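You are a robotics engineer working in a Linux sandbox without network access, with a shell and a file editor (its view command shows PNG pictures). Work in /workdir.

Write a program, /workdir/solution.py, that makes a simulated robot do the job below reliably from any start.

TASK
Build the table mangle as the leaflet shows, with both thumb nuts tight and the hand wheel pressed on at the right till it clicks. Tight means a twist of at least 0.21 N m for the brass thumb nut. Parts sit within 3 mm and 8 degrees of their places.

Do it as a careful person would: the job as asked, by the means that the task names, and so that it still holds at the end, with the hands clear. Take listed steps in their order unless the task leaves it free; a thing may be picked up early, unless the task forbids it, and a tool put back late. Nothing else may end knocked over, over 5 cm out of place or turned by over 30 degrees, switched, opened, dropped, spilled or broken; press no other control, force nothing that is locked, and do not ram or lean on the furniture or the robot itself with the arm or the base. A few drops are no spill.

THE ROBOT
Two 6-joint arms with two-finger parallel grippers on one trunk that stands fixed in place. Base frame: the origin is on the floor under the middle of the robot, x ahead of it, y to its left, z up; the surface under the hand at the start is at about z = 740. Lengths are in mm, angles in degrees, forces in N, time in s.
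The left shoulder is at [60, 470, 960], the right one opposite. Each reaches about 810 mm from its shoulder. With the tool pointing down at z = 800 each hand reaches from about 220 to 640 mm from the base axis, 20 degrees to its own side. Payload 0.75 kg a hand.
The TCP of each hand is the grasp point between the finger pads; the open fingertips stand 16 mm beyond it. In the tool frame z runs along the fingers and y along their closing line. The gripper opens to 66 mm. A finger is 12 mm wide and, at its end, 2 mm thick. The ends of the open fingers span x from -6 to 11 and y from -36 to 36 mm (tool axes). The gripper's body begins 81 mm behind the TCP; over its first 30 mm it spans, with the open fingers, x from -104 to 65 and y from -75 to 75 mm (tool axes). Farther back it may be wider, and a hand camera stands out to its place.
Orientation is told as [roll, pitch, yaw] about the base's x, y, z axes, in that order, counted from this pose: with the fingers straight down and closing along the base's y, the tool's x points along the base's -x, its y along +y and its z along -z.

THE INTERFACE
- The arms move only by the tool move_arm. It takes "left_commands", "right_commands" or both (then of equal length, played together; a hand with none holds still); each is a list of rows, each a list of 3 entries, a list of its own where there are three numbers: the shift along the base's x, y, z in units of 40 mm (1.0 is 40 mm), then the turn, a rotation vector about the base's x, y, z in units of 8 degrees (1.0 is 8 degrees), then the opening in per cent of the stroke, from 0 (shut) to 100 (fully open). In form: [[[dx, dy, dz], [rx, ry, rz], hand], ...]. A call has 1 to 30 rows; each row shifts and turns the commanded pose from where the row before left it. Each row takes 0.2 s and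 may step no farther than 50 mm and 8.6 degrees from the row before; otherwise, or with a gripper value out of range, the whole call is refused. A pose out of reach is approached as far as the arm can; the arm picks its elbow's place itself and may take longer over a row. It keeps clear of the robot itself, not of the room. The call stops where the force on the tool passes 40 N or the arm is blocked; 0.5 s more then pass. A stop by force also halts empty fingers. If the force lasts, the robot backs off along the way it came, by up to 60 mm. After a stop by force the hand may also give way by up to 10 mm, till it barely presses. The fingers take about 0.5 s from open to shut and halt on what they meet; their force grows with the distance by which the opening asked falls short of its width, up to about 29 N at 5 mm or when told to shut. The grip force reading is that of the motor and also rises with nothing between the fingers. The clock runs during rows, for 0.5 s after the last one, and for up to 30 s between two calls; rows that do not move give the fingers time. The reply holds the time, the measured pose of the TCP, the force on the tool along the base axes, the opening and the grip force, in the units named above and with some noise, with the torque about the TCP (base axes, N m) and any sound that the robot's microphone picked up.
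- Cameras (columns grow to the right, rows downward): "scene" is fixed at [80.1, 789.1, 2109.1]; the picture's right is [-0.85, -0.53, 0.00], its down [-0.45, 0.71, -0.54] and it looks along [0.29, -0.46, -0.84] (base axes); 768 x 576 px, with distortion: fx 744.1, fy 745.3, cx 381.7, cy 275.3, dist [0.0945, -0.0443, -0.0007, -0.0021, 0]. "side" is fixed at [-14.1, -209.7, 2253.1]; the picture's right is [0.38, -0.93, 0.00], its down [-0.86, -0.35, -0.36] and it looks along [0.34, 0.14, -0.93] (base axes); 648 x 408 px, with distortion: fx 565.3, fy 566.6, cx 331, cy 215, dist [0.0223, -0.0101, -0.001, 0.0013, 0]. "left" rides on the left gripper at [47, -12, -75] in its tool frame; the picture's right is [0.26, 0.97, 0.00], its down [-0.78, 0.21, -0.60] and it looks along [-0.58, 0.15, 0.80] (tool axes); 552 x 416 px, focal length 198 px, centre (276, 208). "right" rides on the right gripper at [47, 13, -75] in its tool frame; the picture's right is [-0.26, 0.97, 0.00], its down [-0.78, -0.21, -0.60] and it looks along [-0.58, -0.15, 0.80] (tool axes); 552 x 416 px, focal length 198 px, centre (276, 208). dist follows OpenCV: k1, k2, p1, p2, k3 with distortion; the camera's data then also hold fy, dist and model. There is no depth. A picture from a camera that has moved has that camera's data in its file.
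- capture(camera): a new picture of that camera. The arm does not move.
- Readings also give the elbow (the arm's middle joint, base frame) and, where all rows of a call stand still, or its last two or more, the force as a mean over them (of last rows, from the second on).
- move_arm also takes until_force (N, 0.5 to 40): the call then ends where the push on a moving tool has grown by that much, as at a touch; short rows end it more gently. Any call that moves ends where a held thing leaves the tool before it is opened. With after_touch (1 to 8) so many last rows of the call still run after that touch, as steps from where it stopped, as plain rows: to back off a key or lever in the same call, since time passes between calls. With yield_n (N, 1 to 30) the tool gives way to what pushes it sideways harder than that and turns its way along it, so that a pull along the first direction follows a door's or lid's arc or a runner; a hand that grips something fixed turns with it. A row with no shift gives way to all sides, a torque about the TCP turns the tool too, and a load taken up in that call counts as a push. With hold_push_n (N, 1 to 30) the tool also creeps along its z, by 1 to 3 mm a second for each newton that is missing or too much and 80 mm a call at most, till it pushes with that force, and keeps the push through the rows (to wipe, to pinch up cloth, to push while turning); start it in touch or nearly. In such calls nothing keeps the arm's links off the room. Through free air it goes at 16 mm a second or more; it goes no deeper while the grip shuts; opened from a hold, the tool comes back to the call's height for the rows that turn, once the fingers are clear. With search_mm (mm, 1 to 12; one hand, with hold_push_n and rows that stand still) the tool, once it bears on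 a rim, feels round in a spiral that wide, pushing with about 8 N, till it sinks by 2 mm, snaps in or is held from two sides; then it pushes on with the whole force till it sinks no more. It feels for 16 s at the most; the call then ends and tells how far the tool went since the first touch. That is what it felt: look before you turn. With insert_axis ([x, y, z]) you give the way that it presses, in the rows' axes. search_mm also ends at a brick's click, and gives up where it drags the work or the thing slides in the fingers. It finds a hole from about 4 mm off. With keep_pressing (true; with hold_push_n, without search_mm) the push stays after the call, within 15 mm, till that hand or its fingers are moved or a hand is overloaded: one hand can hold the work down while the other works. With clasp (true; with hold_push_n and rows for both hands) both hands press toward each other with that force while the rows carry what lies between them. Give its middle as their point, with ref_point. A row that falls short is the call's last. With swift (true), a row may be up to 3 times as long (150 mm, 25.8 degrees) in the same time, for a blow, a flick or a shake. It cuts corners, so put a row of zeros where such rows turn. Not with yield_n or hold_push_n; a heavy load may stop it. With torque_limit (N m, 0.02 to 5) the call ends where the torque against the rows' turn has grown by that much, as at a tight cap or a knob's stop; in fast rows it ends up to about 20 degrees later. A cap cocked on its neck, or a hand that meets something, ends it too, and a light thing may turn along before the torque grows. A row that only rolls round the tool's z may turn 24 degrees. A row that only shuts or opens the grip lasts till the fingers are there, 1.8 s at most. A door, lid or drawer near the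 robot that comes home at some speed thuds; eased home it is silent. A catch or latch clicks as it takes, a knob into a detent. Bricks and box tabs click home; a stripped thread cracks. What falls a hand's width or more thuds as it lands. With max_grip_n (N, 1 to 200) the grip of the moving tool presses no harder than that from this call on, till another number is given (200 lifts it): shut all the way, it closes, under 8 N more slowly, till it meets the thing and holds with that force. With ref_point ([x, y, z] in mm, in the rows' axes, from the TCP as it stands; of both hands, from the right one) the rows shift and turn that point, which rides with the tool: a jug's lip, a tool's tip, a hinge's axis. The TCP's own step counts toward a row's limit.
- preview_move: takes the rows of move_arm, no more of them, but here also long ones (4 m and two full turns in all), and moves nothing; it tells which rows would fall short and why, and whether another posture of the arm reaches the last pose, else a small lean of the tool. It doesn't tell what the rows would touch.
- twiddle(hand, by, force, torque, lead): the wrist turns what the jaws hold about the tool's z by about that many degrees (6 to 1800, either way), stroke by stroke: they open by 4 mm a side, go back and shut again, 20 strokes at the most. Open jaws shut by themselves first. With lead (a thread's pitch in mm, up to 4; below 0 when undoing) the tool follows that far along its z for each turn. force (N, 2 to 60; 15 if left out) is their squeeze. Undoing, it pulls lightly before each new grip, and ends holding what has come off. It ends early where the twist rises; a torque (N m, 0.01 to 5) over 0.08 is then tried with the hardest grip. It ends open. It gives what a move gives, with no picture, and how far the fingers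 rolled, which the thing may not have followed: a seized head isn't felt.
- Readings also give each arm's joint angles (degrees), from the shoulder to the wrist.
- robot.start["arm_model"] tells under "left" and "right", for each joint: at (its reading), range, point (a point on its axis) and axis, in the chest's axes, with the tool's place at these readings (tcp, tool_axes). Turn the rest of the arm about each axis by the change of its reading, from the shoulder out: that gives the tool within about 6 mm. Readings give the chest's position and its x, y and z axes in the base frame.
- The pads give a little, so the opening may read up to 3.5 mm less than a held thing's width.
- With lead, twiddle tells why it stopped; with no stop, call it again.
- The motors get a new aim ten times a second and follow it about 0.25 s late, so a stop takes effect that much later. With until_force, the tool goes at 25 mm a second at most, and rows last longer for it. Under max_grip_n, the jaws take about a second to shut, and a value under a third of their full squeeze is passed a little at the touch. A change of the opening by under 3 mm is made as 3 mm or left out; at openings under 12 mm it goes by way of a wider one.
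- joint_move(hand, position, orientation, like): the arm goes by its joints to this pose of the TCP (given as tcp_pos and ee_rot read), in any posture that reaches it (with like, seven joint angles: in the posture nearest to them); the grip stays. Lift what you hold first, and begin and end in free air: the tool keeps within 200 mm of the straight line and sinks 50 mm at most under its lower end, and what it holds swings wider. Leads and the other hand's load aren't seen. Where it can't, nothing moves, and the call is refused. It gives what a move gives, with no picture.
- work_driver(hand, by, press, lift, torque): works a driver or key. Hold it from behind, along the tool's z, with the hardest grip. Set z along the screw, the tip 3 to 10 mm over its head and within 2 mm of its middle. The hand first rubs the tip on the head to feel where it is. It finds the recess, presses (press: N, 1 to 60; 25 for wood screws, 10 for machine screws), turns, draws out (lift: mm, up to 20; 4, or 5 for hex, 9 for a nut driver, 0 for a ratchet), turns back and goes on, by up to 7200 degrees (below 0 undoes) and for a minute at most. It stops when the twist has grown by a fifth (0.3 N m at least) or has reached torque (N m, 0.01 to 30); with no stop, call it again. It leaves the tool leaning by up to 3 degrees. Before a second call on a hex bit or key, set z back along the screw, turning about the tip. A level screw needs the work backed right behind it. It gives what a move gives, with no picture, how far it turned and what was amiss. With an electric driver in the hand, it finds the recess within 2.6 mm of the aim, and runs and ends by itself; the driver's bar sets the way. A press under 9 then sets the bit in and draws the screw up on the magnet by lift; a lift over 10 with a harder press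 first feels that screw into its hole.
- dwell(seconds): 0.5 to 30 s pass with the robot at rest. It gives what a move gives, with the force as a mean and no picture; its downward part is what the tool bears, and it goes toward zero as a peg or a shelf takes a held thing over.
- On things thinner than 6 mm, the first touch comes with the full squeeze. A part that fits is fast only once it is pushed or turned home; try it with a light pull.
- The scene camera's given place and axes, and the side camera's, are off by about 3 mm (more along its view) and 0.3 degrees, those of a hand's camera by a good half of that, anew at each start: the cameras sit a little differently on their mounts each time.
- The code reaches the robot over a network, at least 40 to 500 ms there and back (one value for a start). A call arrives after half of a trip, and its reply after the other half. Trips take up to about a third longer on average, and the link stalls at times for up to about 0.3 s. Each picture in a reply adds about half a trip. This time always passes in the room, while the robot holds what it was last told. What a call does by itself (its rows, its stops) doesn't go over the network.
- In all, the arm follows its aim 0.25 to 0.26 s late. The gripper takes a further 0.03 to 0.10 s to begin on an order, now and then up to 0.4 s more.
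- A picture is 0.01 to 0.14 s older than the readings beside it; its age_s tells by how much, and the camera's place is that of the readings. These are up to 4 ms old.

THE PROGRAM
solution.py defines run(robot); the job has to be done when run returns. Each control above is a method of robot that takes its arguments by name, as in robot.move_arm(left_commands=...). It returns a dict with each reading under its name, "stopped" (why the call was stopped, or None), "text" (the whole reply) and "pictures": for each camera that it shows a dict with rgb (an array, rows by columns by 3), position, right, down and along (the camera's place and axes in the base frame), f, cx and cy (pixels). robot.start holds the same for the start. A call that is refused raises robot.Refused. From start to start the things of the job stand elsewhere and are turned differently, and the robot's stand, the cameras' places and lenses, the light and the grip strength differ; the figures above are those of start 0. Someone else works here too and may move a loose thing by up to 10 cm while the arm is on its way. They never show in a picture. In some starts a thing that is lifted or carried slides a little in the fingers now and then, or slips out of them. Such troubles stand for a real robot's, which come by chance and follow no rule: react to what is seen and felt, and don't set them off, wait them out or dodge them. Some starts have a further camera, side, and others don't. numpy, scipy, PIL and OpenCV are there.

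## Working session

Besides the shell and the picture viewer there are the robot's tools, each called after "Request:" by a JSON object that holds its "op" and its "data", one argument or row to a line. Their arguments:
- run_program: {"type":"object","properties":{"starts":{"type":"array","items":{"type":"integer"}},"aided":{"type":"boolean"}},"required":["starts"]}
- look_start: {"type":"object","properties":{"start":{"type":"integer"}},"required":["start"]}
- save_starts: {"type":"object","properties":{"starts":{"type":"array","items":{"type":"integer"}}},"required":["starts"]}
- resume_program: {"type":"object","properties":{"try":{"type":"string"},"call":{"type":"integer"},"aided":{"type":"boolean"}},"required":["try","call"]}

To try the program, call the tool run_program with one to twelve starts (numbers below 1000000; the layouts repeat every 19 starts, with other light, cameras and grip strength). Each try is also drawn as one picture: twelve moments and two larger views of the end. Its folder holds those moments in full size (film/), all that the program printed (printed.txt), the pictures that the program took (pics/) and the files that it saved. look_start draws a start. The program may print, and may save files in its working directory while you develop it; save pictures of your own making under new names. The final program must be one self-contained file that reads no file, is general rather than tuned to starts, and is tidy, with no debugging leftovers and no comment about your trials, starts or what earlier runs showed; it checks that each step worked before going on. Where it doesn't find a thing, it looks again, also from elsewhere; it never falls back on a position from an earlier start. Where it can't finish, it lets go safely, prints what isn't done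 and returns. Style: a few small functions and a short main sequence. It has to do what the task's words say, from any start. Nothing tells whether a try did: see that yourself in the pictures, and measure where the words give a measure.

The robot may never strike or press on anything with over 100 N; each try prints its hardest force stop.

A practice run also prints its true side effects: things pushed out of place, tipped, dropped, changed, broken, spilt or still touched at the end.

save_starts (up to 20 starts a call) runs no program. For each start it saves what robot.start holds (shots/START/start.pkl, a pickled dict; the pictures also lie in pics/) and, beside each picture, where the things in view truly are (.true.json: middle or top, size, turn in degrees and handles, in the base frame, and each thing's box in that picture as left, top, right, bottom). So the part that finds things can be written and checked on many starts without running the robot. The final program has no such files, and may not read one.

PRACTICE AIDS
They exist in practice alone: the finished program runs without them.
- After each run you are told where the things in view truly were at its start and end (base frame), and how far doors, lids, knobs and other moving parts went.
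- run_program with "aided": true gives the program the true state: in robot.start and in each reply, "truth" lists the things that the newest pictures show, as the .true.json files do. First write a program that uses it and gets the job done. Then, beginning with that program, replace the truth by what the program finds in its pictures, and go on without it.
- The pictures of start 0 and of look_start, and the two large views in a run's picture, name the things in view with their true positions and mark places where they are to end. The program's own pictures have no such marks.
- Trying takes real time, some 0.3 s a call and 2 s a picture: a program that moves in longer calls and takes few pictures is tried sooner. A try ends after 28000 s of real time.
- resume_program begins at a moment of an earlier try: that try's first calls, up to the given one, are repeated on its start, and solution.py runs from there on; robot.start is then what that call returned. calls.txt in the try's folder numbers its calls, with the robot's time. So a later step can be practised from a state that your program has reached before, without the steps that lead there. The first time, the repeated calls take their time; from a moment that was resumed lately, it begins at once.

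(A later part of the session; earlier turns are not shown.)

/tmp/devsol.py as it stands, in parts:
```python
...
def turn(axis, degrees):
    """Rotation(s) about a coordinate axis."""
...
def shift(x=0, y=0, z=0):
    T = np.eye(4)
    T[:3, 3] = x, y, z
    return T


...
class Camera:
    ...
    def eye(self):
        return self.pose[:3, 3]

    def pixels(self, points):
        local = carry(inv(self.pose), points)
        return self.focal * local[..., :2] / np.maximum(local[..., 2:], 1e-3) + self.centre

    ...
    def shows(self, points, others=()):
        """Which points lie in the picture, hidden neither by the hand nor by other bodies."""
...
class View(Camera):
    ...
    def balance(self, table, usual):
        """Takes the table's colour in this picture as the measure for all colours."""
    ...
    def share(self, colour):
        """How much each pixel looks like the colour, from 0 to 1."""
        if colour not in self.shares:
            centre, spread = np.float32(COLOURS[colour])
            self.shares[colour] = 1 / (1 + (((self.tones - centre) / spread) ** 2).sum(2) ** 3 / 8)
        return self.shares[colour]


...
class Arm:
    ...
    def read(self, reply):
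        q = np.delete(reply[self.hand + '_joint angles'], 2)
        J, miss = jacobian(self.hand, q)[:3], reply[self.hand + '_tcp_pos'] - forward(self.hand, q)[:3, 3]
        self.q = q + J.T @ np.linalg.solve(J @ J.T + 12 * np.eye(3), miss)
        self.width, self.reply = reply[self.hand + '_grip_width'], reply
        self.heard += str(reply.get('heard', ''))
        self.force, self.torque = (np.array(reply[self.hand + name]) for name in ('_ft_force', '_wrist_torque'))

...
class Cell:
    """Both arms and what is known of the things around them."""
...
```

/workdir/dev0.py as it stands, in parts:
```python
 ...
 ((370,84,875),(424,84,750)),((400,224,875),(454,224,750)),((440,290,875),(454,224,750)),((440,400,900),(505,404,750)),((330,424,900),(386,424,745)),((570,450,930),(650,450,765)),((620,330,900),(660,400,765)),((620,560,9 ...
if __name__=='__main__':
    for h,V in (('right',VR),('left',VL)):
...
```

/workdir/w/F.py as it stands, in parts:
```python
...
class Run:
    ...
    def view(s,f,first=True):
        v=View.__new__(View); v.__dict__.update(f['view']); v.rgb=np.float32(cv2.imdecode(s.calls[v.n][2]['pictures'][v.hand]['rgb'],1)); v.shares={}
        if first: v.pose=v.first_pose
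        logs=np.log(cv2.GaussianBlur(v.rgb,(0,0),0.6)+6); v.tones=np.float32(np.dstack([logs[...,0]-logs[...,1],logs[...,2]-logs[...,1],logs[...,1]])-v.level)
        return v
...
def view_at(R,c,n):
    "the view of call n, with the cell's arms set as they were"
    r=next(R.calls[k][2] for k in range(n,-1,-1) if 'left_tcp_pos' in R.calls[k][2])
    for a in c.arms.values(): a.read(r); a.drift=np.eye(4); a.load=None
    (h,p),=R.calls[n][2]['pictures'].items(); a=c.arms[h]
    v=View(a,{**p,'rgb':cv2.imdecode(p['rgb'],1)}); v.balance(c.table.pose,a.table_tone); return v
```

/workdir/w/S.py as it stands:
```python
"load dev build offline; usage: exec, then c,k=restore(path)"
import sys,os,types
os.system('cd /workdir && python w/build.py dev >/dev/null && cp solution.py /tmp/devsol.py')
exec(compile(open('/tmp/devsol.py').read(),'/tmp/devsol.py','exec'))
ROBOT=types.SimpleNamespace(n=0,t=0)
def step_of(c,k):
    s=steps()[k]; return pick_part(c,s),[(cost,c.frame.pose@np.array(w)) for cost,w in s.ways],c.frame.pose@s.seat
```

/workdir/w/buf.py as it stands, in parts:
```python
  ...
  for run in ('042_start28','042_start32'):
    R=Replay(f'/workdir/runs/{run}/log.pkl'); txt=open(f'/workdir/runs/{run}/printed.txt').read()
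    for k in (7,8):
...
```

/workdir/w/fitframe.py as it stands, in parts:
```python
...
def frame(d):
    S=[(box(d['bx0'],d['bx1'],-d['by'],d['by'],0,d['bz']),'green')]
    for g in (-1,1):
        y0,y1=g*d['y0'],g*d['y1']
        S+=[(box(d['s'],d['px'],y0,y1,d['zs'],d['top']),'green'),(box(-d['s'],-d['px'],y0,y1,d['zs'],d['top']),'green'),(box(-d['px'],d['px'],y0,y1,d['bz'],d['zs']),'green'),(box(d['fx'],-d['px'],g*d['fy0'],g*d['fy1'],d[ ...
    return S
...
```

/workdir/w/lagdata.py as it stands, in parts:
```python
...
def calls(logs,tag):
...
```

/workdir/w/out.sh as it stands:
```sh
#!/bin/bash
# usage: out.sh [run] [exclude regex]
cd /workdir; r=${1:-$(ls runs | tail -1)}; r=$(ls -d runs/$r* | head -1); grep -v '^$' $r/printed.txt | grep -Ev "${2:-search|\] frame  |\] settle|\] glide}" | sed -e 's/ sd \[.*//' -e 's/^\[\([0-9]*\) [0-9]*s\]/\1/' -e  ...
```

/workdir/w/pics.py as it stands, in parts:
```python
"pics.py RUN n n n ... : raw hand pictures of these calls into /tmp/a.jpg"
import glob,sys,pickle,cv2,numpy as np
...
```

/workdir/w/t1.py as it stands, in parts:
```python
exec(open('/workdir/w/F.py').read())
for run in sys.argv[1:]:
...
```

Request:
{"op": "run_program", "data": {
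  "starts": [76,77,78,79,80,81,83,84,85,86,87,88]
}}

```text
start 76: the program ran to its end; ended at 1842 s after 1188 calls; force stops 0; side effects: none; picture: runs/054_start76/film.png
truly, at the start (base frame, mm): drip pan middle [410.0, -278.0, 752.0], turned -63.0 degrees; wooden bearing middle [466.0, 154.0, 753.0], turned -93.0 degrees; pressure block middle [441.0, 81.0, 754.0], turned -85.0 degrees; rubber buffer middle [371.0, -65.0, 752.0], turned -70.0 degrees; wooden bearing middle [387.0, 205.0, 753.0], turned -94.0 degrees; pressure block middle [516.0, -77.0, 754.0], turned -74.0 degrees; rubber buffer middle [448.0, 4.0, 752.0], turned -72.0 degrees; grey roller middle [734.0, 416.0, 768.0], turned 153.0 degrees; cream roller middle [665.0, 467.0, 768.0], turned -27.0 degrees; top bar middle [518.0, 349.0, 753.0], turned -110.0 degrees; feed board middle [396.0, 445.0, 746.0], turned -82.0 degrees; brass thumb nut middle [638.0, -91.0, 748.0], turned -86.0 degrees; brass thumb nut middle [575.0, -332.0, 748.0], turned -111.0 degrees; hand wheel middle [596.0, -219.0, 757.0], turned -101.0 degrees
truly, at the end (base frame, mm): drip pan middle [589.0, 100.0, 764.0], turned -90.0 degrees; wooden bearing middle [590.0, 5.0, 803.0], turned -90.0 degrees; pressure block middle [590.0, 195.0, 876.0], turned -90.0 degrees; rubber buffer middle [591.0, 6.0, 894.0], turned -121.0 degrees; wooden bearing middle [590.0, 196.0, 803.0], turned -90.0 degrees; pressure block middle [590.0, 6.0, 876.0], turned -90.0 degrees; rubber buffer middle [591.0, 195.0, 893.0], turned 5.0 degrees; grey roller middle [591.0, 87.0, 810.0], turned 0.0 degrees; cream roller middle [590.0, 101.0, 850.0], turned 0.0 degrees; top bar middle [590.0, 100.0, 920.0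], turned 90.0 degrees; feed board middle [539.0, 99.0, 814.0], turned 90.0 degrees; brass thumb nut middle [571.0, 195.0, 924.0], turned 47.0 degrees; brass thumb nut middle [610.0, 5.0, 924.0], turned -161.0 degrees; hand wheel middle [591.0, -39.0, 810.0], turned -180.0 degrees

start 77: the program ran to its end; ended at 181 s after 111 calls; force stops 0; side effects: none; picture: runs/054_start77/film.png
truly, at the start (base frame, mm): drip pan middle [412.0, -161.0, 752.0], turned -107.0 degrees; wooden bearing middle [413.0, 309.0, 753.0], turned -79.0 degrees; pressure block middle [469.0, 88.0, 754.0], turned -125.0 degrees; rubber buffer middle [412.0, 21.0, 752.0], turned -70.0 degrees; wooden bearing middle [423.0, 239.0, 753.0], turned -70.0 degrees; pressure block middle [463.0, 170.0, 754.0], turned -108.0 degrees; rubber buffer middle [471.0, -40.0, 752.0], turned -72.0 degrees; grey roller middle [694.0, 465.0, 768.0], turned -152.0 degrees; cream roller middle [612.0, 438.0, 768.0], turned 28.0 degrees; top bar middle [491.0, 451.0, 753.0], turned -91.0 degrees; feed board middle [385.0, 477.0, 746.0], turned -81.0 degrees; brass thumb nut middle [562.0, -89.0, 748.0], turned -70.0 degrees; brass thumb nut middle [502.0, -142.0, 748.0], turned -125.0 degrees; hand wheel middle [596.0, -208.0, 757.0], turned -103.0 degrees
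truly, at the end (base frame, mm): drip pan middle [412.0, -161.0, 752.0], turned -107.0 degrees; wooden bearing middle [413.0, 309.0, 753.0], turned -79.0 degrees; pressure block middle [469.0, 88.0, 754.0], turned -125.0 degrees; rubber buffer middle [412.0, 21.0, 752.0], turned -70.0 degrees; wooden bearing middle [423.0, 239.0, 753.0], turned -70.0 degrees; pressure block middle [463.0, 170.0, 754.0], turned -108.0 degrees; rubber buffer middle [471.0, -40.0, 752.0], turned -72.0 degrees; grey roller middle [694.0, 465.0, 768.0], turned -152.0 degrees; cream roller middle [612.0, 438.0, 768.0], turned 28.0 degrees; top bar middle [491.0, 451.0, 753.0], turned -91.0 degrees; feed board middle [385.0, 477.0, 746.0], turned -81.0 degrees; brass thumb nut middle [562.0, -89.0, 748.0], turned -70.0 degrees; brass thumb nut middle [502.0, -142.0, 748.0], turned -125.0 degrees; hand wheel middle [596.0, -208.0, 757.0], turned -103.0 degrees; roller rest middle [650.0, 458.0, 748.0], turned -62.0 degrees

start 78: the program ran to its end; ended at 2060 s after 1192 calls; force stops 0; side effects: none; picture: runs/054_start78/film.png
truly, at the start (base frame, mm): drip pan middle [432.0, -233.0, 752.0], turned -96.0 degrees; wooden bearing middle [454.0, 224.0, 753.0], turned -104.0 degrees; pressure block middle [362.0, 75.0, 754.0], turned -111.0 degrees; rubber buffer middle [465.0, -19.0, 752.0], turned -100.0 degrees; wooden bearing middle [424.0, 84.0, 753.0], turned -110.0 degrees; pressure block middle [376.0, 20.0, 754.0], turned -120.0 degrees; rubber buffer middle [407.0, -96.0, 752.0], turned -81.0 degrees; grey roller middle [688.0, 433.0, 768.0], turned 163.0 degrees; cream roller middle [612.0, 472.0, 768.0], turned -17.0 degrees; top bar middle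 [505.0, 404.0, 753.0], turned -85.0 degrees; feed board middle [386.0, 424.0, 746.0], turned -99.0 degrees; brass thumb nut middle [539.0, -129.0, 748.0], turned -105.0 degrees; brass thumb nut middle [543.0, -191.0, 748.0], turned -85.0 degrees; hand wheel middle [631.0, -172.0, 757.0], turned -84.0 degrees
truly, at the end (base frame, mm): drip pan middle [590.0, 99.0, 764.0], turned -91.0 degrees; wooden bearing middle [590.0, 196.0, 803.0], turned -90.0 degrees; pressure block middle [590.0, 195.0, 876.0], turned -90.0 degrees; rubber buffer middle [591.0, 195.0, 894.0], turned -36.0 degrees; wooden bearing middle [590.0, 5.0, 803.0], turned -90.0 degrees; pressure block middle [590.0, 5.0, 876.0], turned -90.0 degrees; rubber buffer middle [591.0, 5.0, 893.0], turned -60.0 degrees; grey roller middle [589.0, 87.0, 810.0], turned 0.0 degrees; cream roller middle [590.0, 101.0, 850.0], turned 0.0 degrees; top bar middle [589.0, 101.0, 920.0], turned -90.0 degrees; feed board middle [537.0, 99.0, 814.0], turned -90.0 degrees; brass thumb nut middle [570.0, 195.0, 924.0], turned -19.0 degrees; brass thumb nut middle [609.0, 5.0, 924.0], turned -29.0 degrees; hand wheel middle [590.0, -39.0, 810.0], turned -180.0 degrees

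start 79: the program ran to its end; ended at 1788 s after 1174 calls; force stops 0; side effects: none; picture: runs/054_start79/film.png
truly, at the start (base frame, mm): drip pan middle [434.0, -237.0, 752.0], turned -81.0 degrees; wooden bearing middle [436.0, 214.0, 753.0], turned -76.0 degrees; pressure block middle [388.0, 45.0, 754.0], turned -86.0 degrees; rubber buffer middle [417.0, -58.0, 752.0], turned -101.0 degrees; wooden bearing middle [430.0, 159.0, 753.0], turned -87.0 degrees; pressure block middle [367.0, -26.0, 754.0], turned -89.0 degrees; rubber buffer middle [513.0, -139.0, 752.0], turned -57.0 degrees; grey roller middle [672.0, 431.0, 768.0], turned -166.0 degrees; cream roller middle [586.0, 424.0, 768.0], turned 14.0 degrees; top bar middle [470.0, 459.0, 753.0], turned -90.0 degrees; feed board middle [377.0, 442.0, 746.0], turned -87.0 degrees; brass thumb nut middle [568.0, -140.0, 748.0], turned -110.0 degrees; brass thumb nut middle [509.0, -253.0, 748.0], turned -90.0 degrees; hand wheel middle [595.0, -234.0, 757.0], turned -81.0 degrees
truly, at the end (base frame, mm): drip pan middle [589.0, 98.0, 764.0], turned -90.0 degrees; wooden bearing middle [590.0, 196.0, 803.0], turned -90.0 degrees; pressure block middle [590.0, 195.0, 876.0], turned -90.0 degrees; rubber buffer middle [591.0, 196.0, 894.0], turned -73.0 degrees; wooden bearing middle [590.0, 5.0, 803.0], turned -89.0 degrees; pressure block middle [590.0, 5.0, 876.0], turned -90.0 degrees; rubber buffer middle [591.0, 5.0, 894.0], turned -115.0 degrees; grey roller middle [590.0, 87.0, 810.0], turned 1.0 degrees; cream roller middle [590.0, 100.0, 850.0], turned 0.0 degrees; top bar middle [590.0, 100.0, 920.0], turned -90.0 degrees; feed board middle [537.0, 99.0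, 814.0], turned 90.0 degrees; brass thumb nut middle [570.0, 195.0, 924.0], turned -89.0 degrees; brass thumb nut middle [609.0, 5.0, 924.0], turned -70.0 degrees; hand wheel middle [591.0, -39.0, 810.0], turned -179.0 degrees

start 80: the program ran to its end; ended at 2024 s after 1169 calls; force stops 1, the hardest at 40 N; side effects: none; picture: runs/054_start80/film.png
truly, at the start (base frame, mm): drip pan middle [398.0, -208.0, 752.0], turned -68.0 degrees; wooden bearing middle [470.0, 173.0, 753.0], turned -77.0 degrees; pressure block middle [450.0, 71.0, 754.0], turned -95.0 degrees; rubber buffer middle [392.0, -90.0, 752.0], turned -101.0 degrees; wooden bearing middle [369.0, 100.0, 753.0], turned -67.0 degrees; pressure block middle [474.0, -30.0, 754.0], turned -93.0 degrees; rubber buffer middle [362.0, 10.0, 752.0], turned -76.0 degrees; grey roller middle [727.0, 426.0, 768.0], turned 174.0 degrees; cream roller middle [644.0, 449.0, 768.0], turned -6.0 degrees; top bar middle [476.0, 366.0, 753.0], turned -86.0 degrees; feed board middle [374.0, 428.0, 746.0], turned -93.0 degrees; brass thumb nut middle [602.0, -138.0, 748.0], turned -111.0 degrees; brass thumb nut middle [496.0, -183.0, 748.0], turned -74.0 degrees; hand wheel middle [631.0, -303.0, 757.0], turned -63.0 degrees
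truly, at the end (base frame, mm): drip pan middle [589.0, 100.0, 764.0], turned -90.0 degrees; wooden bearing middle [590.0, 196.0, 803.0], turned -90.0 degrees; pressure block middle [590.0, 195.0, 876.0], turned -90.0 degrees; rubber buffer middle [591.0, 4.0, 894.0], turned -73.0 degrees; wooden bearing middle [590.0, 5.0, 803.0], turned -90.0 degrees; pressure block middle [590.0, 5.0, 876.0], turned -90.0 degrees; rubber buffer middle [591.0, 195.0, 894.0], turned -81.0 degrees; grey roller middle [590.0, 87.0, 810.0], turned 0.0 degrees; cream roller middle [589.0, 101.0, 850.0], turned 0.0 degrees; top bar middle [590.0, 101.0, 920.0], turned -90.0 degrees; feed board middle [539.0, 99.0, 814.0], turned 90.0 degrees; brass thumb nut middle [570.0, 195.0, 924.0], turned 16.0 degrees; brass thumb nut middle [609.0, 5.0, 924.0], turned -51.0 degrees; hand wheel middle [591.0, -39.0, 810.0], turned -180.0 degrees

start 81: the program ran to its end; ended at 2594 s after 1471 calls; force stops 0; side effects: none; picture: runs/054_start81/film.png
truly, at the start (base frame, mm): drip pan middle [433.0, -281.0, 752.0], turned -87.0 degrees; wooden bearing middle [531.0, 242.0, 753.0], turned -123.0 degrees; pressure block middle [485.0, 90.0, 754.0], turned -110.0 degrees; rubber buffer middle [511.0, 14.0, 752.0], turned -110.0 degrees; wooden bearing middle [469.0, 179.0, 753.0], turned -59.0 degrees; pressure block middle [433.0, -43.0, 754.0], turned -124.0 degrees; rubber buffer middle [425.0, 28.0, 752.0], turned -103.0 degrees; grey roller middle [706.0, 375.0, 768.0], turned -172.0 degrees; cream roller middle [620.0, 378.0, 768.0], turned 8.0 degrees; top bar middle [526.0, 425.0, 753.0], turned -85.0 degrees; feed board middle [420.0, 422.0, 746.0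], turned -92.0 degrees; brass thumb nut middle [555.0, -201.0, 748.0], turned -106.0 degrees; brass thumb nut middle [588.0, -280.0, 748.0], turned -86.0 degrees; hand wheel middle [665.0, -178.0, 757.0], turned -66.0 degrees
truly, at the end (base frame, mm): drip pan middle [639.0, 101.0, 764.0], turned -90.0 degrees; wooden bearing middle [640.0, 196.0, 803.0], turned -90.0 degrees; pressure block middle [640.0, 195.0, 876.0], turned -90.0 degrees; rubber buffer middle [639.0, 5.0, 894.0], turned -51.0 degrees; wooden bearing middle [640.0, 5.0, 803.0], turned -90.0 degrees; pressure block middle [640.0, 6.0, 876.0], turned -90.0 degrees; rubber buffer middle [640.0, 195.0, 893.0], turned -16.0 degrees; grey roller middle [640.0, 87.0, 810.0], turned 0.0 degrees; cream roller middle [641.0, 101.0, 850.0], turned 0.0 degrees; top bar middle [640.0, 100.0, 920.0], turned -90.0 degrees; feed board middle [587.0, 99.0, 814.0], turned 90.0 degrees; brass thumb nut middle [620.0, 195.0, 924.0], turned -109.0 degrees; brass thumb nut middle [659.0, 5.0, 924.0], turned -9.0 degrees; hand wheel middle [641.0, -39.0, 810.0], turned -180.0 degrees

start 83: the program ran to its end; ended at 1044 s after 429 calls; force stops 0; side effects: none; picture: runs/054_start83/film.png
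truly, at the start (base frame, mm): drip pan middle [434.0, -296.0, 752.0], turned -84.0 degrees; wooden bearing middle [392.0, 286.0, 753.0], turned -94.0 degrees; pressure block middle [454.0, 86.0, 754.0], turned -107.0 degrees; rubber buffer middle [368.0, -106.0, 752.0], turned -67.0 degrees; wooden bearing middle [412.0, 210.0, 753.0], turned -108.0 degrees; pressure block middle [444.0, -14.0, 754.0], turned -116.0 degrees; rubber buffer middle [429.0, -107.0, 752.0], turned -113.0 degrees; grey roller middle [782.0, 300.0, 768.0], turned 159.0 degrees; cream roller middle [708.0, 343.0, 768.0], turned -21.0 degrees; top bar middle [540.0, 311.0, 753.0], turned -122.0 degrees; feed board middle [393.0, 459.0, 746.0], turned -85.0 degrees; brass thumb nut middle [532.0, -160.0, 748.0], turned -64.0 degrees; brass thumb nut middle [606.0, -300.0, 748.0], turned -74.0 degrees; hand wheel middle [633.0, -205.0, 757.0], turned -66.0 degrees
truly, at the end (base frame, mm): drip pan middle [527.0, 471.0, 752.0], turned 50.0 degrees; wooden bearing middle [392.0, 286.0, 753.0], turned -94.0 degrees; rubber buffer middle [368.0, -106.0, 752.0], turned -67.0 degrees; wooden bearing middle [412.0, 210.0, 753.0], turned -108.0 degrees; pressure block middle [444.0, -14.0, 754.0], turned -116.0 degrees; rubber buffer middle [429.0, -107.0, 752.0], turned -113.0 degrees; grey roller middle [782.0, 300.0, 768.0], turned 159.0 degrees; cream roller middle [708.0, 343.0, 768.0], turned -21.0 degrees; top bar middle [540.0, 311.0, 753.0], turned -122.0 degrees; feed board middle [393.0, 459.0, 746.0], turned -85.0 degrees; brass thumb nut middle [532.0, -160.0, 748.0], turned -64.0 degrees; brass thumb nut middle [606.0, -300.0, 748.0], turned -74.0 degrees; hand wheel middle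 [633.0, -205.0, 757.0], turned -66.0 degrees

start 84: the program ran to its end; ended at 2022 s after 1287 calls; force stops 0; side effects: none; picture: runs/054_start84/film.png
truly, at the start (base frame, mm): drip pan middle [433.0, -221.0, 752.0], turned -102.0 degrees; wooden bearing middle [464.0, 304.0, 753.0], turned -99.0 degrees; pressure block middle [474.0, 86.0, 754.0], turned -73.0 degrees; rubber buffer middle [360.0, -33.0, 752.0], turned -60.0 degrees; wooden bearing middle [410.0, 84.0, 753.0], turned -70.0 degrees; pressure block middle [448.0, -4.0, 754.0], turned -101.0 degrees; rubber buffer middle [549.0, -61.0, 752.0], turned -103.0 degrees; grey roller middle [672.0, 455.0, 768.0], turned -163.0 degrees; cream roller middle [587.0, 444.0, 768.0], turned 17.0 degrees; top bar middle [481.0, 458.0, 753.0], turned -94.0 degrees; feed board middle [389.0, 467.0, 746.0], turned -88.0 degrees; brass thumb nut middle [606.0, -125.0, 748.0], turned -55.0 degrees; brass thumb nut middle [510.0, -163.0, 748.0], turned -86.0 degrees; hand wheel middle [620.0, -290.0, 757.0], turned -113.0 degrees
truly, at the end (base frame, mm): drip pan middle [589.0, 103.0, 764.0], turned 90.0 degrees; wooden bearing middle [590.0, 196.0, 803.0], turned -90.0 degrees; pressure block middle [590.0, 195.0, 876.0], turned -90.0 degrees; rubber buffer middle [590.0, 195.0, 894.0], turned 33.0 degrees; wooden bearing middle [590.0, 5.0, 803.0], turned -90.0 degrees; pressure block middle [590.0, 5.0, 876.0], turned -90.0 degrees; rubber buffer middle [591.0, 6.0, 893.0], turned -107.0 degrees; grey roller middle [590.0, 87.0, 810.0], turned 0.0 degrees; cream roller middle [589.0, 101.0, 850.0], turned 0.0 degrees; top bar middle [590.0, 100.0, 920.0], turned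 90.0 degrees; feed board middle [538.0, 99.0, 814.0], turned 90.0 degrees; brass thumb nut middle [571.0, 195.0, 924.0], turned 73.0 degrees; brass thumb nut middle [609.0, 5.0, 924.0], turned -91.0 degrees; hand wheel middle [591.0, -39.0, 810.0], turned -180.0 degrees

start 85: the program ran to its end; ended at 2309 s after 1399 calls; force stops 0; side effects: none; picture: runs/054_start85/film.png
truly, at the start (base frame, mm): drip pan middle [406.0, -242.0, 752.0], turned -71.0 degrees; wooden bearing middle [403.0, 238.0, 753.0], turned -113.0 degrees; pressure block middle [461.0, 62.0, 754.0], turned -89.0 degrees; rubber buffer middle [457.0, -19.0, 752.0], turned -68.0 degrees; wooden bearing middle [431.0, 159.0, 753.0], turned -75.0 degrees; pressure block middle [517.0, -56.0, 754.0], turned -103.0 degrees; rubber buffer middle [411.0, 12.0, 752.0], turned -67.0 degrees; grey roller middle [680.0, 407.0, 768.0], turned -161.0 degrees; cream roller middle [595.0, 393.0, 768.0], turned 19.0 degrees; top bar middle [473.0, 403.0, 753.0], turned -93.0 degrees; feed board middle [375.0, 394.0, 746.0], turned -94.0 degrees; brass thumb nut middle [532.0, -196.0, 748.0], turned -61.0 degrees; brass thumb nut middle [573.0, -267.0, 748.0], turned -119.0 degrees; hand wheel middle [673.0, -282.0, 757.0], turned -102.0 degrees
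truly, at the end (base frame, mm): drip pan middle [589.0, 103.0, 764.0], turned 90.0 degrees; wooden bearing middle [590.0, 196.0, 803.0], turned -90.0 degrees; pressure block middle [590.0, 195.0, 876.0], turned -90.0 degrees; rubber buffer middle [591.0, 5.0, 893.0], turned -46.0 degrees; wooden bearing middle [590.0, 6.0, 803.0], turned -90.0 degrees; pressure block middle [590.0, 5.0, 876.0], turned -90.0 degrees; rubber buffer middle [589.0, 195.0, 893.0], turned 22.0 degrees; grey roller middle [591.0, 87.0, 810.0], turned 0.0 degrees; cream roller middle [589.0, 101.0, 850.0], turned 0.0 degrees; top bar middle [590.0, 101.0, 920.0], turned -90.0 degrees; feed board middle [538.0, 99.0, 814.0], turned 90.0 degrees; brass thumb nut middle [570.0, 195.0, 924.0], turned -46.0 degrees; brass thumb nut middle [609.0, 5.0, 924.0], turned -82.0 degrees; hand wheel middle [590.0, -39.0, 810.0], turned 180.0 degrees

start 86: the program ran to its end; ended at 2041 s after 1245 calls; force stops 0; side effects: none; picture: runs/054_start86/film.png
truly, at the start (base frame, mm): drip pan middle [423.0, -290.0, 752.0], turned -78.0 degrees; wooden bearing middle [384.0, 225.0, 753.0], turned -99.0 degrees; pressure block middle [470.0, 19.0, 754.0], turned -100.0 degrees; rubber buffer middle [521.0, -55.0, 752.0], turned -118.0 degrees; wooden bearing middle [456.0, 261.0, 753.0], turned -63.0 degrees; pressure block middle [389.0, 3.0, 754.0], turned -102.0 degrees; rubber buffer middle [456.0, -120.0, 752.0], turned -74.0 degrees; grey roller middle [649.0, 373.0, 768.0], turned 177.0 degrees; cream roller middle [565.0, 391.0, 768.0], turned -3.0 degrees; top bar middle [472.0, 424.0, 753.0], turned -95.0 degrees; feed board middle [378.0, 383.0, 746.0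], turned -91.0 degrees; brass thumb nut middle [428.0, -169.0, 748.0], turned -87.0 degrees; brass thumb nut middle [507.0, -146.0, 748.0], turned -82.0 degrees; hand wheel middle [610.0, -235.0, 757.0], turned -126.0 degrees
truly, at the end (base frame, mm): drip pan middle [589.0, 100.0, 764.0], turned -90.0 degrees; wooden bearing middle [590.0, 5.0, 803.0], turned -90.0 degrees; pressure block middle [590.0, 195.0, 876.0], turned -90.0 degrees; wooden bearing middle [590.0, 195.0, 803.0], turned -90.0 degrees; pressure block middle [590.0, 5.0, 876.0], turned -90.0 degrees; rubber buffer middle [590.0, 5.0, 894.0], turned -142.0 degrees; grey roller middle [590.0, 87.0, 810.0], turned 0.0 degrees; cream roller middle [590.0, 100.0, 850.0], turned 0.0 degrees; top bar middle [590.0, 100.0, 920.0], turned -90.0 degrees; feed board middle [537.0, 99.0, 814.0], turned -90.0 degrees; brass thumb nut middle [609.0, 5.0, 924.0], turned -77.0 degrees; brass thumb nut middle [570.0, 195.0, 924.0], turned 14.0 degrees; hand wheel middle [590.0, -40.0, 810.0], turned 180.0 degrees

start 87: the program ran to its end; ended at 1869 s after 1143 calls; force stops 0; side effects: none; picture: runs/054_start87/film.png
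truly, at the start (base frame, mm): drip pan middle [436.0, -240.0, 752.0], turned -79.0 degrees; wooden bearing middle [451.0, 207.0, 753.0], turned -89.0 degrees; pressure block middle [460.0, 93.0, 754.0], turned -53.0 degrees; rubber buffer middle [358.0, -106.0, 752.0], turned -119.0 degrees; wooden bearing middle [394.0, 177.0, 753.0], turned -124.0 degrees; pressure block middle [376.0, 95.0, 754.0], turned -86.0 degrees; rubber buffer middle [502.0, -94.0, 752.0], turned -78.0 degrees; grey roller middle [698.0, 359.0, 768.0], turned 159.0 degrees; cream roller middle [624.0, 402.0, 768.0], turned -21.0 degrees; top bar middle [478.0, 461.0, 753.0], turned -81.0 degrees; feed board middle [373.0, 460.0, 746.0], turned -96.0 degrees; brass thumb nut middle [544.0, -177.0, 748.0], turned -118.0 degrees; brass thumb nut middle [633.0, -308.0, 748.0], turned -99.0 degrees; hand wheel middle [637.0, -211.0, 757.0], turned -83.0 degrees
truly, at the end (base frame, mm): drip pan middle [589.0, 99.0, 764.0], turned -90.0 degrees; wooden bearing middle [590.0, 196.0, 803.0], turned -90.0 degrees; pressure block middle [590.0, 5.0, 876.0], turned -90.0 degrees; rubber buffer middle [591.0, 5.0, 894.0], turned -168.0 degrees; wooden bearing middle [590.0, 5.0, 803.0], turned -90.0 degrees; pressure block middle [590.0, 195.0, 876.0], turned -90.0 degrees; rubber buffer middle [591.0, 194.0, 894.0], turned -37.0 degrees; grey roller middle [590.0, 87.0, 810.0], turned 0.0 degrees; cream roller middle [590.0, 101.0, 850.0], turned 0.0 degrees; top bar middle [589.0, 101.0, 920.0], turned -90.0 degrees; feed board middle [538.0, 99.0, 814.0], turned -90.0 degrees; brass thumb nut middle [570.0, 195.0, 924.0], turned 44.0 degrees; brass thumb nut middle [609.0, 5.0, 924.0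], turned -149.0 degrees; hand wheel middle [591.0, -39.0, 810.0], turned -180.0 degrees

start 88: the program ran to its end; ended at 225 s after 124 calls; force stops 0; side effects: none; picture: runs/054_start88/film.png
truly, at the start (base frame, mm): drip pan middle [417.0, -242.0, 752.0], turned -66.0 degrees; wooden bearing middle [462.0, 223.0, 753.0], turned -94.0 degrees; pressure block middle [395.0, 102.0, 754.0], turned -76.0 degrees; rubber buffer middle [393.0, -29.0, 752.0], turned -75.0 degrees; wooden bearing middle [455.0, 130.0, 753.0], turned -99.0 degrees; pressure block middle [449.0, 44.0, 754.0], turned -96.0 degrees; rubber buffer middle [457.0, -117.0, 752.0], turned -69.0 degrees; grey roller middle [710.0, 393.0, 768.0], turned 146.0 degrees; cream roller middle [647.0, 452.0, 768.0], turned -34.0 degrees; top bar middle [496.0, 404.0, 753.0], turned -108.0 degrees; feed board middle [375.0, 391.0, 746.0], turned -96.0 degrees; brass thumb nut middle [560.0, -215.0, 748.0], turned -123.0 degrees; brass thumb nut middle [530.0, -332.0, 748.0], turned -91.0 degrees; hand wheel middle [657.0, -188.0, 757.0], turned -86.0 degrees
truly, at the end (base frame, mm): drip pan middle [417.0, -242.0, 752.0], turned -66.0 degrees; wooden bearing middle [462.0, 223.0, 753.0], turned -94.0 degrees; pressure block middle [395.0, 102.0, 754.0], turned -76.0 degrees; rubber buffer middle [393.0, -29.0, 752.0], turned -75.0 degrees; wooden bearing middle [455.0, 130.0, 753.0], turned -99.0 degrees; pressure block middle [449.0, 44.0, 754.0], turned -96.0 degrees; rubber buffer middle [457.0, -117.0, 752.0], turned -69.0 degrees; grey roller middle [710.0, 393.0, 768.0], turned 146.0 degrees; cream roller middle [647.0, 452.0, 768.0], turned -34.0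 degrees; top bar middle [496.0, 404.0, 753.0], turned -108.0 degrees; feed board middle [375.0, 391.0, 746.0], turned -96.0 degrees; brass thumb nut middle [560.0, -215.0, 748.0], turned -123.0 degrees; brass thumb nut middle [530.0, -332.0, 748.0], turned -91.0 degrees; hand wheel middle [657.0, -188.0, 757.0], turned -86.0 degrees; roller rest middle [683.0, 428.0, 748.0], turned -124.0 degrees
```

```bash
cd /workdir; python w/sum.py 054 | grep -v '^ *$' | sed -E 's/@[0-9]+//g' | cut -c1-520 | uniq; for s in 77 88; do w/out.sh 054_start$s 'sight' 130 | tail -24; done
```

```text
054_start76 L0 | 0 T P lt17^ s57 s64 | 1 T lt48^ s65 | 2 T lt48v s66 | 3 T lt24^ S T lt56^ s79 | 4 T lt39^ s82 | 5 T rt54v* s67 | 6 T lt30^ s72 | 7 T rt60v s57 | 8 T lt30^ s77 | 9 T lt42v s79 | 10 T rt42^* s65 s60 tw=0.4 | 11 T L T lt30^ s70 s69 tw=0.43 | 12 T P rt90^* s78 | 13 T rt75v <1176 snap> s65 push=27.0 ALL DONE 
   !cpu 226 calls 1186
054_start77 L1 
   !Traceback (most recent call last):
   !<run_path>.Trouble: not found: cream roller
   !cpu 69 calls 111
054_start78 L2 | 0 T P lt17^ s64 | 1 T lt54v* s69 | 2 T lt48^ s64 | 3 T lt56^ s85 | 4 T lt40^ s78 | 5 T L T lt54v* s76 | 6 T lt24^* s57 | 7 T rt48^ s59 | 8 T lt30^ s79 | 9 T lt48v s65 | 10 T rt42^ s60 s70 tw=0.41 | 11 T L T lt30^* s64 s64 tw=0.31 | 12 T P rt88^ s73 | 13 T rt75v <1180 snap> s61 push=31.5 ALL DONE 
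   !cpu 218 calls 1190
054_start79 L3 | 0 T P lt17^ s49 s58 | 1 T lt48^ s46 | 2 T lt48^ s73 | 3 T lt52^* s71 | 4 T lt40^ s74 | 5 T lt48v* s72 | 6 T lt30^ s67 | 7 T rt54v s73 | 8 T lt30^ s67 | 9 T lt42v s60 | 10 T rt54v* s63 s65 tw=0.36 | 11 T L <792 stopped (right hand): the held thing left the tool> 
   !the right arm was stopped (right hand): the held thing left the tool; the commanded pose is now the measured o
   !the thumb nut slipped out of the fingers
   T <824 stopped in row 4 (left hand): the held thing left the tool> 
   !the left arm was stopped in row 4 (left hand): the held thing left the tool; the commanded pose is now the mea
   !the thumb nut slipped out of the fingers
   !the thumb nut was not found
   T lt90v s66 s70 tw=0.34 | 12 T P rt88^* s82 | 13 T rt73v <1162 snap> s61 push=25.5 ALL DONE 
   !cpu 245 calls 1172
054_start80 L4 | 0 T P lt17^ s53 | 1 T lt48v s74 | 2 T lt54v s70 | 3 S T lt56^ s79 | 4 T lt39^ s76 | 5 T lt54v s75 | 6 T lt30^ s70 | 7 T lt48^ s73 | 8 T lt30^ <550 thud stopped (left hand): the held thing left the tool> 
   !the left arm was stopped (left hand): the held thing left the tool; the commanded pose is now the measured one
   !the buffer slipped out of the fingers
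   T L T lt30^ s74 | 9 T lt42v s70 | 10 T rt54v* s61 s51 tw=0.28 | 11 T 
   !the thumb nut was not where it had been
   T L T lt30^ s65 s72 tw=0.49 | 12 T P rt90^ s68 | 13 T rt75v <1156 snap stopped in row 1 (right hand): the force on the tool passed its l> s44 push=15 ALL DONE 
   !cpu 235 calls 1167
054_start81 L5 | 0 T P lt27^ s78 | 1 T L T lt72^ s52 | 2 T lt54v s77 | 3 S T lt61^ s78 | 4 T lt40^ s73 | 5 T L T lt72^* s74 | 6 T lt24^ s58 | 7 T lt54v s67 | 8 T lt30^ s73 | 9 T lt55v s64 | 10 T L T lt54v*** s67 s69 tw=0.34 | 11 T L T lt30^ s66 s70 s69 tw=0.27 | 12 T P 
   !the feed board was not where it had been
   lt1^ T P 
   !the feed board was not where it had been
   lt0v T P rt84^ s79 | 13 T rt68^ <1460 snap> s58 push=34.5 ALL DONE 
   !cpu 253 calls 1469
054_start83 L7 | 0 T P lt17^**** 
   !the drip pan has shifted in the fingers
   lt23^ 
   !no way to bring the drip pan to its place
   T 
   !the drip pan was not where it had been
   !no way to bring the drip pan to its place
   FAILED the drip pan is not in its place 
   !cpu 505 calls 429
054_start84 L8 | 0 T L T lt15v s55 | 1 T lt54v s75 | 2 T lt48^ s66 | 3 T 
   !the grey roller was not where it had been
   T lt57^ s75 | 4 T lt40^ s81 | 5 T lt48v** s65 | 6 T lt30^ s72 | 7 T rt54v s74 | 8 T lt30^ s67 | 9 T lt42v s69 | 10 T rt54v** s72 s66 tw=0.35 | 11 T L T lt30^ s60 s67 tw=0.38 | 12 T P 
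   !no free way for the right arm
   lt6^ T P rt90^** s83 | 13 T rt71v* <1274 snap> s66 push=25.5 ALL DONE 
   !cpu 237 calls 1284
054_start85 L9 | 0 T L T lt35^ 
   !the drip pan has shifted in the fingers
   lt36^ T lt31^ s77 | 1 T lt48^* s61 | 2 T lt48v s72 | 3 T lt61^ s79 | 4 T lt40^ s81 | 5 T lt48v s76 | 6 T lt30^ s69 | 7 T 
   !the buffer was not where it had been
   T lt48^ s72 | 8 T lt30^ s79 | 9 T lt42v s76 | 10 T <713 stopped in row 4 (right hand): the held thing left the tool> 
   !the right arm was stopped in row 4 (right hand): the held thing left the tool; the commanded pose is now the m
   !the thumb nut slipped out of the fingers
   T rt54v******* s63 s68 tw=0.31 | 11 T L T 
   !the thumb nut lies otherwise than was thought
   T lt19^ s70 s70 tw=0.39 | 12 T P rt90^* s85 | 13 T rt75v <1386 snap> s59 push=28.5 ALL DONE 
   !cpu 272 calls 1396
054_start86 L10 | 0 T P lt18^ s68 | 1 T lt54v s63 | 2 T lt54v s80 | 3 T lt60v s68 | 4 T lt40^ s71 | 5 T L T lt54v s74 | 6 T lt30^ s71 | 7 T rt54v s62 | 8 T lt42^ s78 | 9 T lt48v s62 | 10 T rt54v*** s56 s66 tw=0.29 | 11 T L T lt30^ s68 s66 tw=0.41 | 12 T P rt84v* s84 | 13 T rt75v <1232 snap> s55 push=31.5 ALL DONE 
   !cpu 198 calls 1242
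054_start87 L11 | 0 T P lt17^ s70 | 1 T lt54v s68 | 2 T lt48^ s67 | 3 S T lt57v s73 | 4 T lt40^ s65 | 5 T 
   !the pressure block was not where it had been
   T rt54v s72 | 6 T lt30^ s73 | 7 T rt60v s57 | 8 T lt42^ s74 | 9 T lt42v s78 | 10 T rt54v* s63 s66 tw=0.41 | 11 T L T lt30^ s60 s52 tw=0.4 | 12 T P rt84v* s74 | 13 T rt75v <1131 snap> s63 push=28.5 ALL DONE 
   !cpu 259 calls 1141
054_start88 L12 
   !Traceback (most recent call last):
   !<run_path>.Trouble: not found: cream roller
   !cpu 71 calls 124
90 search pressure block [0.87, 0.81, 0.68, 0.63] 0.61 [468.9 84.7 739.8 -0. 0.1 145. ]
90 search buffer [1.02, 0.97] 0.76 [412.2 19.4 739.8 0. 0. -45.1]
90 search thumb nut [0.87, 0.86, 0.79] 0.65 [562. -92. 739.8 0. -0. 52.2]
90 search bearing [0.89, 0.65, 0.6, 0.55] 0.65 [ 414.2 306.5 739.8 -0. 0.1 -169.6]
90 search pressure block [0.81, 0.63, 0.59, 0.55] 0.57 [463.5 167.5 739.8 -0. 0. 161.4]
90 search buffer [0.97, 0.52] 0.71 [470.5 -41.6 739.8 0. -0.1 -30.7]
90 search thumb nut [0.86, 0.79] 0.63 [ 501.8 -144.7 739.8 -0.1 -0.1 122.6]
100 search cream roller [0.43, 0.31, 0.3, 0.29] 0.31 [ 637.7 440.5 767.8 -0.1 -0. -167.2]
100 search grey roller [0.8] 0.52 [691.6 473.4 767.8 0.2 0. 27.1]
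111 search cream roller [0.44, 0.38, 0.37, 0.31] 0.32 [ 631.2 440. 767.8 -0.2 -0. -163.2]
Traceback (most recent call last):
 File "solution.py", line 2138, in run
 try: body(R)
 ~~~~^^^
 File "solution.py", line 2196, in job
 c,k0=begin(robot,RESUME); FIX(c)
 ~~~~~^^^^^^^^^^^^^^
 File "solution.py", line 2181, in begin
 find_parts(c); return c,0
 ~~~~~~~~~~^^^
 File "solution.py", line 1481, in find_parts
 raise Trouble('not found: ' + ', '.join(part.name for part in cell.parts if part.pose is None))
<run_path>.Trouble: not found: cream roller
cpu 69 calls 111
95 search bearing [0.94, 0.92, 0.9, 0.87] 0.68 [464.3 124.6 740.6 0. -0.1 -10.3]
95 search pressure block [0.91, 0.88, 0.87, 0.85] 0.66 [456.8 38.1 740.6 -0. -0. -7.1]
95 search buffer [0.95, 0.93] 0.71 [399.1 -33.3 740.6 -0.1 -0.1 25. ]
95 search thumb nut [0.81, 0.78, 0.57, 0.57] 0.58 [ 529.5 -340. 740.6 -0. 0. -99.9]
95 search bearing [0.9, 0.88, 0.87, 0.66] 0.62 [473.1 216.4 740.6 0.1 -0. -5.9]
95 search pressure block [0.88, 0.85, 0.74, 0.68] 0.61 [ 403.7 97.3 740.6 -0. 0. -167.3]
95 search buffer [0.93, 0.88, 0.5] 0.68 [ 461.4 -122.6 740.6 -0. -0.1 -38.4]
95 search thumb nut [0.78, 0.57, 0.57, 0.57] 0.58 [ 561.7 -223.8 740.6 -0. -0. 59.3]
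109 search cream roller [0.59] 0.33 [691.8 395.2 768.6 0. -0. 105.7]
124 search cream roller [0.58] 0.33 [691.7 399.2 768.6 -0.1 0. 108. ]
Traceback (most recent call last):
 File "solution.py", line 2138, in run
 try: body(R)
 ~~~~^^^
 File "solution.py", line 2196, in job
 c,k0=begin(robot,RESUME); FIX(c)
 ~~~~~^^^^^^^^^^^^^^
 File "solution.py", line 2181, in begin
 find_parts(c); return c,0
 ~~~~~~~~~~^^^
 File "solution.py", line 1481, in find_parts
 raise Trouble('not found: ' + ', '.join(part.name for part in cell.parts if part.pose is None))
<run_path>.Trouble: not found: cream roller
cpu 71 calls 124
```

```bash
cd /workdir; for d in runs/054_* runs/047_* runs/052_*; do echo -n "$(basename $d | cut -c1-3,10-) "; grep -m3 -E "search (cream|grey)" $d/printed.txt | head -2 | sed -E 's/^[^]]*\] search//; s/ roller//; s/\[ +/[/g; s/ +/ /g; s/ 7[0-9][0-9]\.[0-9]* [^ ]+ [^ ]+//' | tr '\n' ' '; echo; done
```

```text
05476  cream [0.9, 0.88, 0.46, 0.4] 0.76 [659.1 466.7 -26.9]  grey [0.96, 0.96, 0.96, 0.71] 0.69 [734.9 427.8 -27. ] 
05477  cream [0.4, 0.32, 0.29, 0.29] 0.29 [641.5 441.2 -169.4]  grey [0.66, 0.52, 0.38, 0.37] 0.5 [691. 474.6 27.8] 
05478  cream [0.89, 0.49, 0.32, 0.29] 0.74 [616.1 466.7 162.3]  grey [0.91, 0.89] 0.63 [697.4 440.2 -18. ] 
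05479  cream [0.94] 0.73 [580.9 429.6 -166.2]  grey [0.98, 0.89, 0.54] 0.7 [664.6 450.9 14.4] 
05480  cream [0.87, 0.86, 0.31, 0.25] 0.72 [641. 448.9 -5.4]  grey [0.86] 0.61 [725.9 441. -5.3] 
05481  cream [0.88, 0.88, 0.53] 0.7 [620.1 379.3 -172.5]  grey [0.95, 0.94, 0.91] 0.66 [705.6 391.6 8.5] 
05483  cream [0.84, 0.84, 0.81, 0.37] 0.68 [708.5 345.5 159.5]  grey [0.89, 0.88, 0.87, 0.87] 0.61 [788.3 316.1 -20. ] 
05484  cream [0.87, 0.8, 0.43, 0.42] 0.69 [582.1 444.5 -163.1]  grey [0.91] 0.61 [664.4 469.1 -161.9] 
05485  cream [0.88, 0.42, 0.4, 0.32] 0.7 [593.5 392.6 -161.1]  grey [0.98, 0.96] 0.72 [675.3 421.3 18.5] 
05486  cream [0.89, 0.87, 0.49, 0.39] 0.77 [572.4 387.6 -3.1]  grey [0.91] 0.64 [658.4 383.3 -1.8] 
05487  cream [0.86, 0.84, 0.36, 0.26] 0.71 [620.2 407.1 159.2]  grey [0.84, 0.52] 0.57 [700.5 377.5 -22.6] 
05488  cream [0.6] 0.35 [691.5 404. 111.8]  grey [0.86] 0.58 [731.3 394. -34.5] 
04739  cream [0.91, 0.56, 0.43, 0.34] 0.77 [614.2 434.6 27.3]  grey [1.02] 0.74 [690. 473.9 27.3] 
04740  cream [0.98, 0.96, 0.51, 0.36] 0.77 [616.8 467.3 -18.1]  grey [0.94, 0.92] 0.65 [697. 440.9 -17.6] 
04741  cream [0.87, 0.86, 0.84, 0.5] 0.68 [580.8 429.8 13.5]  grey [1.0, 0.94] 0.73 [664.8 450.3 14.5] 
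04742  cream [1.06, 0.48] 0.82 [642. 449.3 174.9]  grey [1.02] 0.73 [726.3 441.5 174.9] 
04743  cream [0.67, 0.56, 0.38, 0.34] 0.53 [611.6 378.8 13.5]  grey [0.91] 0.62 [703.7 390.7 8.4] 
04744  cream [0.93, 0.4, 0.36, 0.3] 0.78 [697.9 267.6 -152.4]  grey [0.94, 0.92] 0.68 [773.2 308.2 27.9] 
04746  cream [0.92, 0.39, 0.37, 0.34] 0.73 [581.3 443. 17.2]  grey [1.02] 0.72 [663.8 467.6 17.2] 
04747  cream [0.69, 0.45, 0.41, 0.39] 0.52 [592.1 393. -161.5]  grey [0.85, 0.83] 0.56 [674.1 420.2 18.4] 
04748  cream [0.95, 0.41, 0.4, 0.37] 0.75 [572.4 386.8 -3. ]  grey [0.95, 0.45] 0.68 [658.1 382.5 -1.8] 
04750  cream [0.84, 0.81, 0.43, 0.33] 0.64 [667.4 445.5 -34.9]  grey [0.84, 0.72] 0.57 [735.6 393.9 -35. ] 
04752  cream [0.98, 0.89, 0.88] 0.73 [684.7 418.9 -10. ]  grey [0.91] 0.66 [767.7 403.4 -10. ] 
04753  cream [0.76, 0.7] 0.51 [672.8 415.3 -30.5]  grey [0.93, 0.48, 0.46] 0.64 [745.1 372.5 -29.3] 
05263  cream [0.79, 0.43, 0.41, 0.32] 0.59 [699.7 267.1 -151.8]  grey [0.95, 0.69] 0.68 [777.2 309.1 27.7] 
05272  cream [0.76, 0.7, 0.29, 0.28] 0.54 [671.7 413.6 -30.1]  grey [0.93] 0.66 [743.8 371.8 -29.3] 
```

```bash
cd /workdir; cat > /tmp/t3.py <<'EOF'
exec(open('/workdir/w/F.py').read())
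import re
def cell_of(run):
    R=Run(run); st=R.calls[0][2]; st={**st,'pictures':{h:{**p,'rgb':None} for h,p in st['pictures'].items()}}
    c=Cell(types.SimpleNamespace(start=st)); t=open(f'/workdir/runs/{run}/printed.txt').read()
    t=t[t.index('] frame [')+8:]; t=t[:t.index('])]')]; x=np.array(re.findall(r'-?\d+\.\d*',t),float)
    c.frame.pose=c.table.pose=shift(*x[:3])@turn(Z,x[5])
    for a,e in zip(c.arms.values(),x[6:].reshape(2,-1)): a.errors=e
    return R,c
if __name__=='__main__':
  rows=[]
  for run,at,end in (('054_start77',(650,450),90),('054_start88',(680,420),95),('054_start79',(630,425),100)):
    R,c=cell_of(run); ims=[]
    for n in [n for n in range(end+12) if R.calls[n][0]=='capture']:
        v=view_at(R,c,n); a=c.arms[v.hand]; a.table_tone=v.balance(c.table.pose,a.table_tone)
        p=np.array([[*at,765.]])
        if n>end-20 and v.shows(p)[0] and norm(v.eye()-p)<480:
            u,w=v.pixels(p)[0].astype(int); cut=lambda m:cv2.resize(cv2.getRectSubPix(np.float32(m),(160,120),(float(u),float(w))),(320,240))
            ims.append(np.hstack([cut(v.rgb)[...,::-1],cut(np.dstack([v.share('grey'),v.share('brass'),v.share('wood')])*255)]))
    rows.append(np.hstack((ims+ims)[:2]))
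  cv2.imwrite('/tmp/a.jpg',np.vstack(rows))
EOF
python /tmp/t3.py
```

```text
[ WARN:0@14.183] global loadsave.cpp:1063 imwrite_ Unsupported depth image for selected encoder is fallbacked to CV_8U.
```

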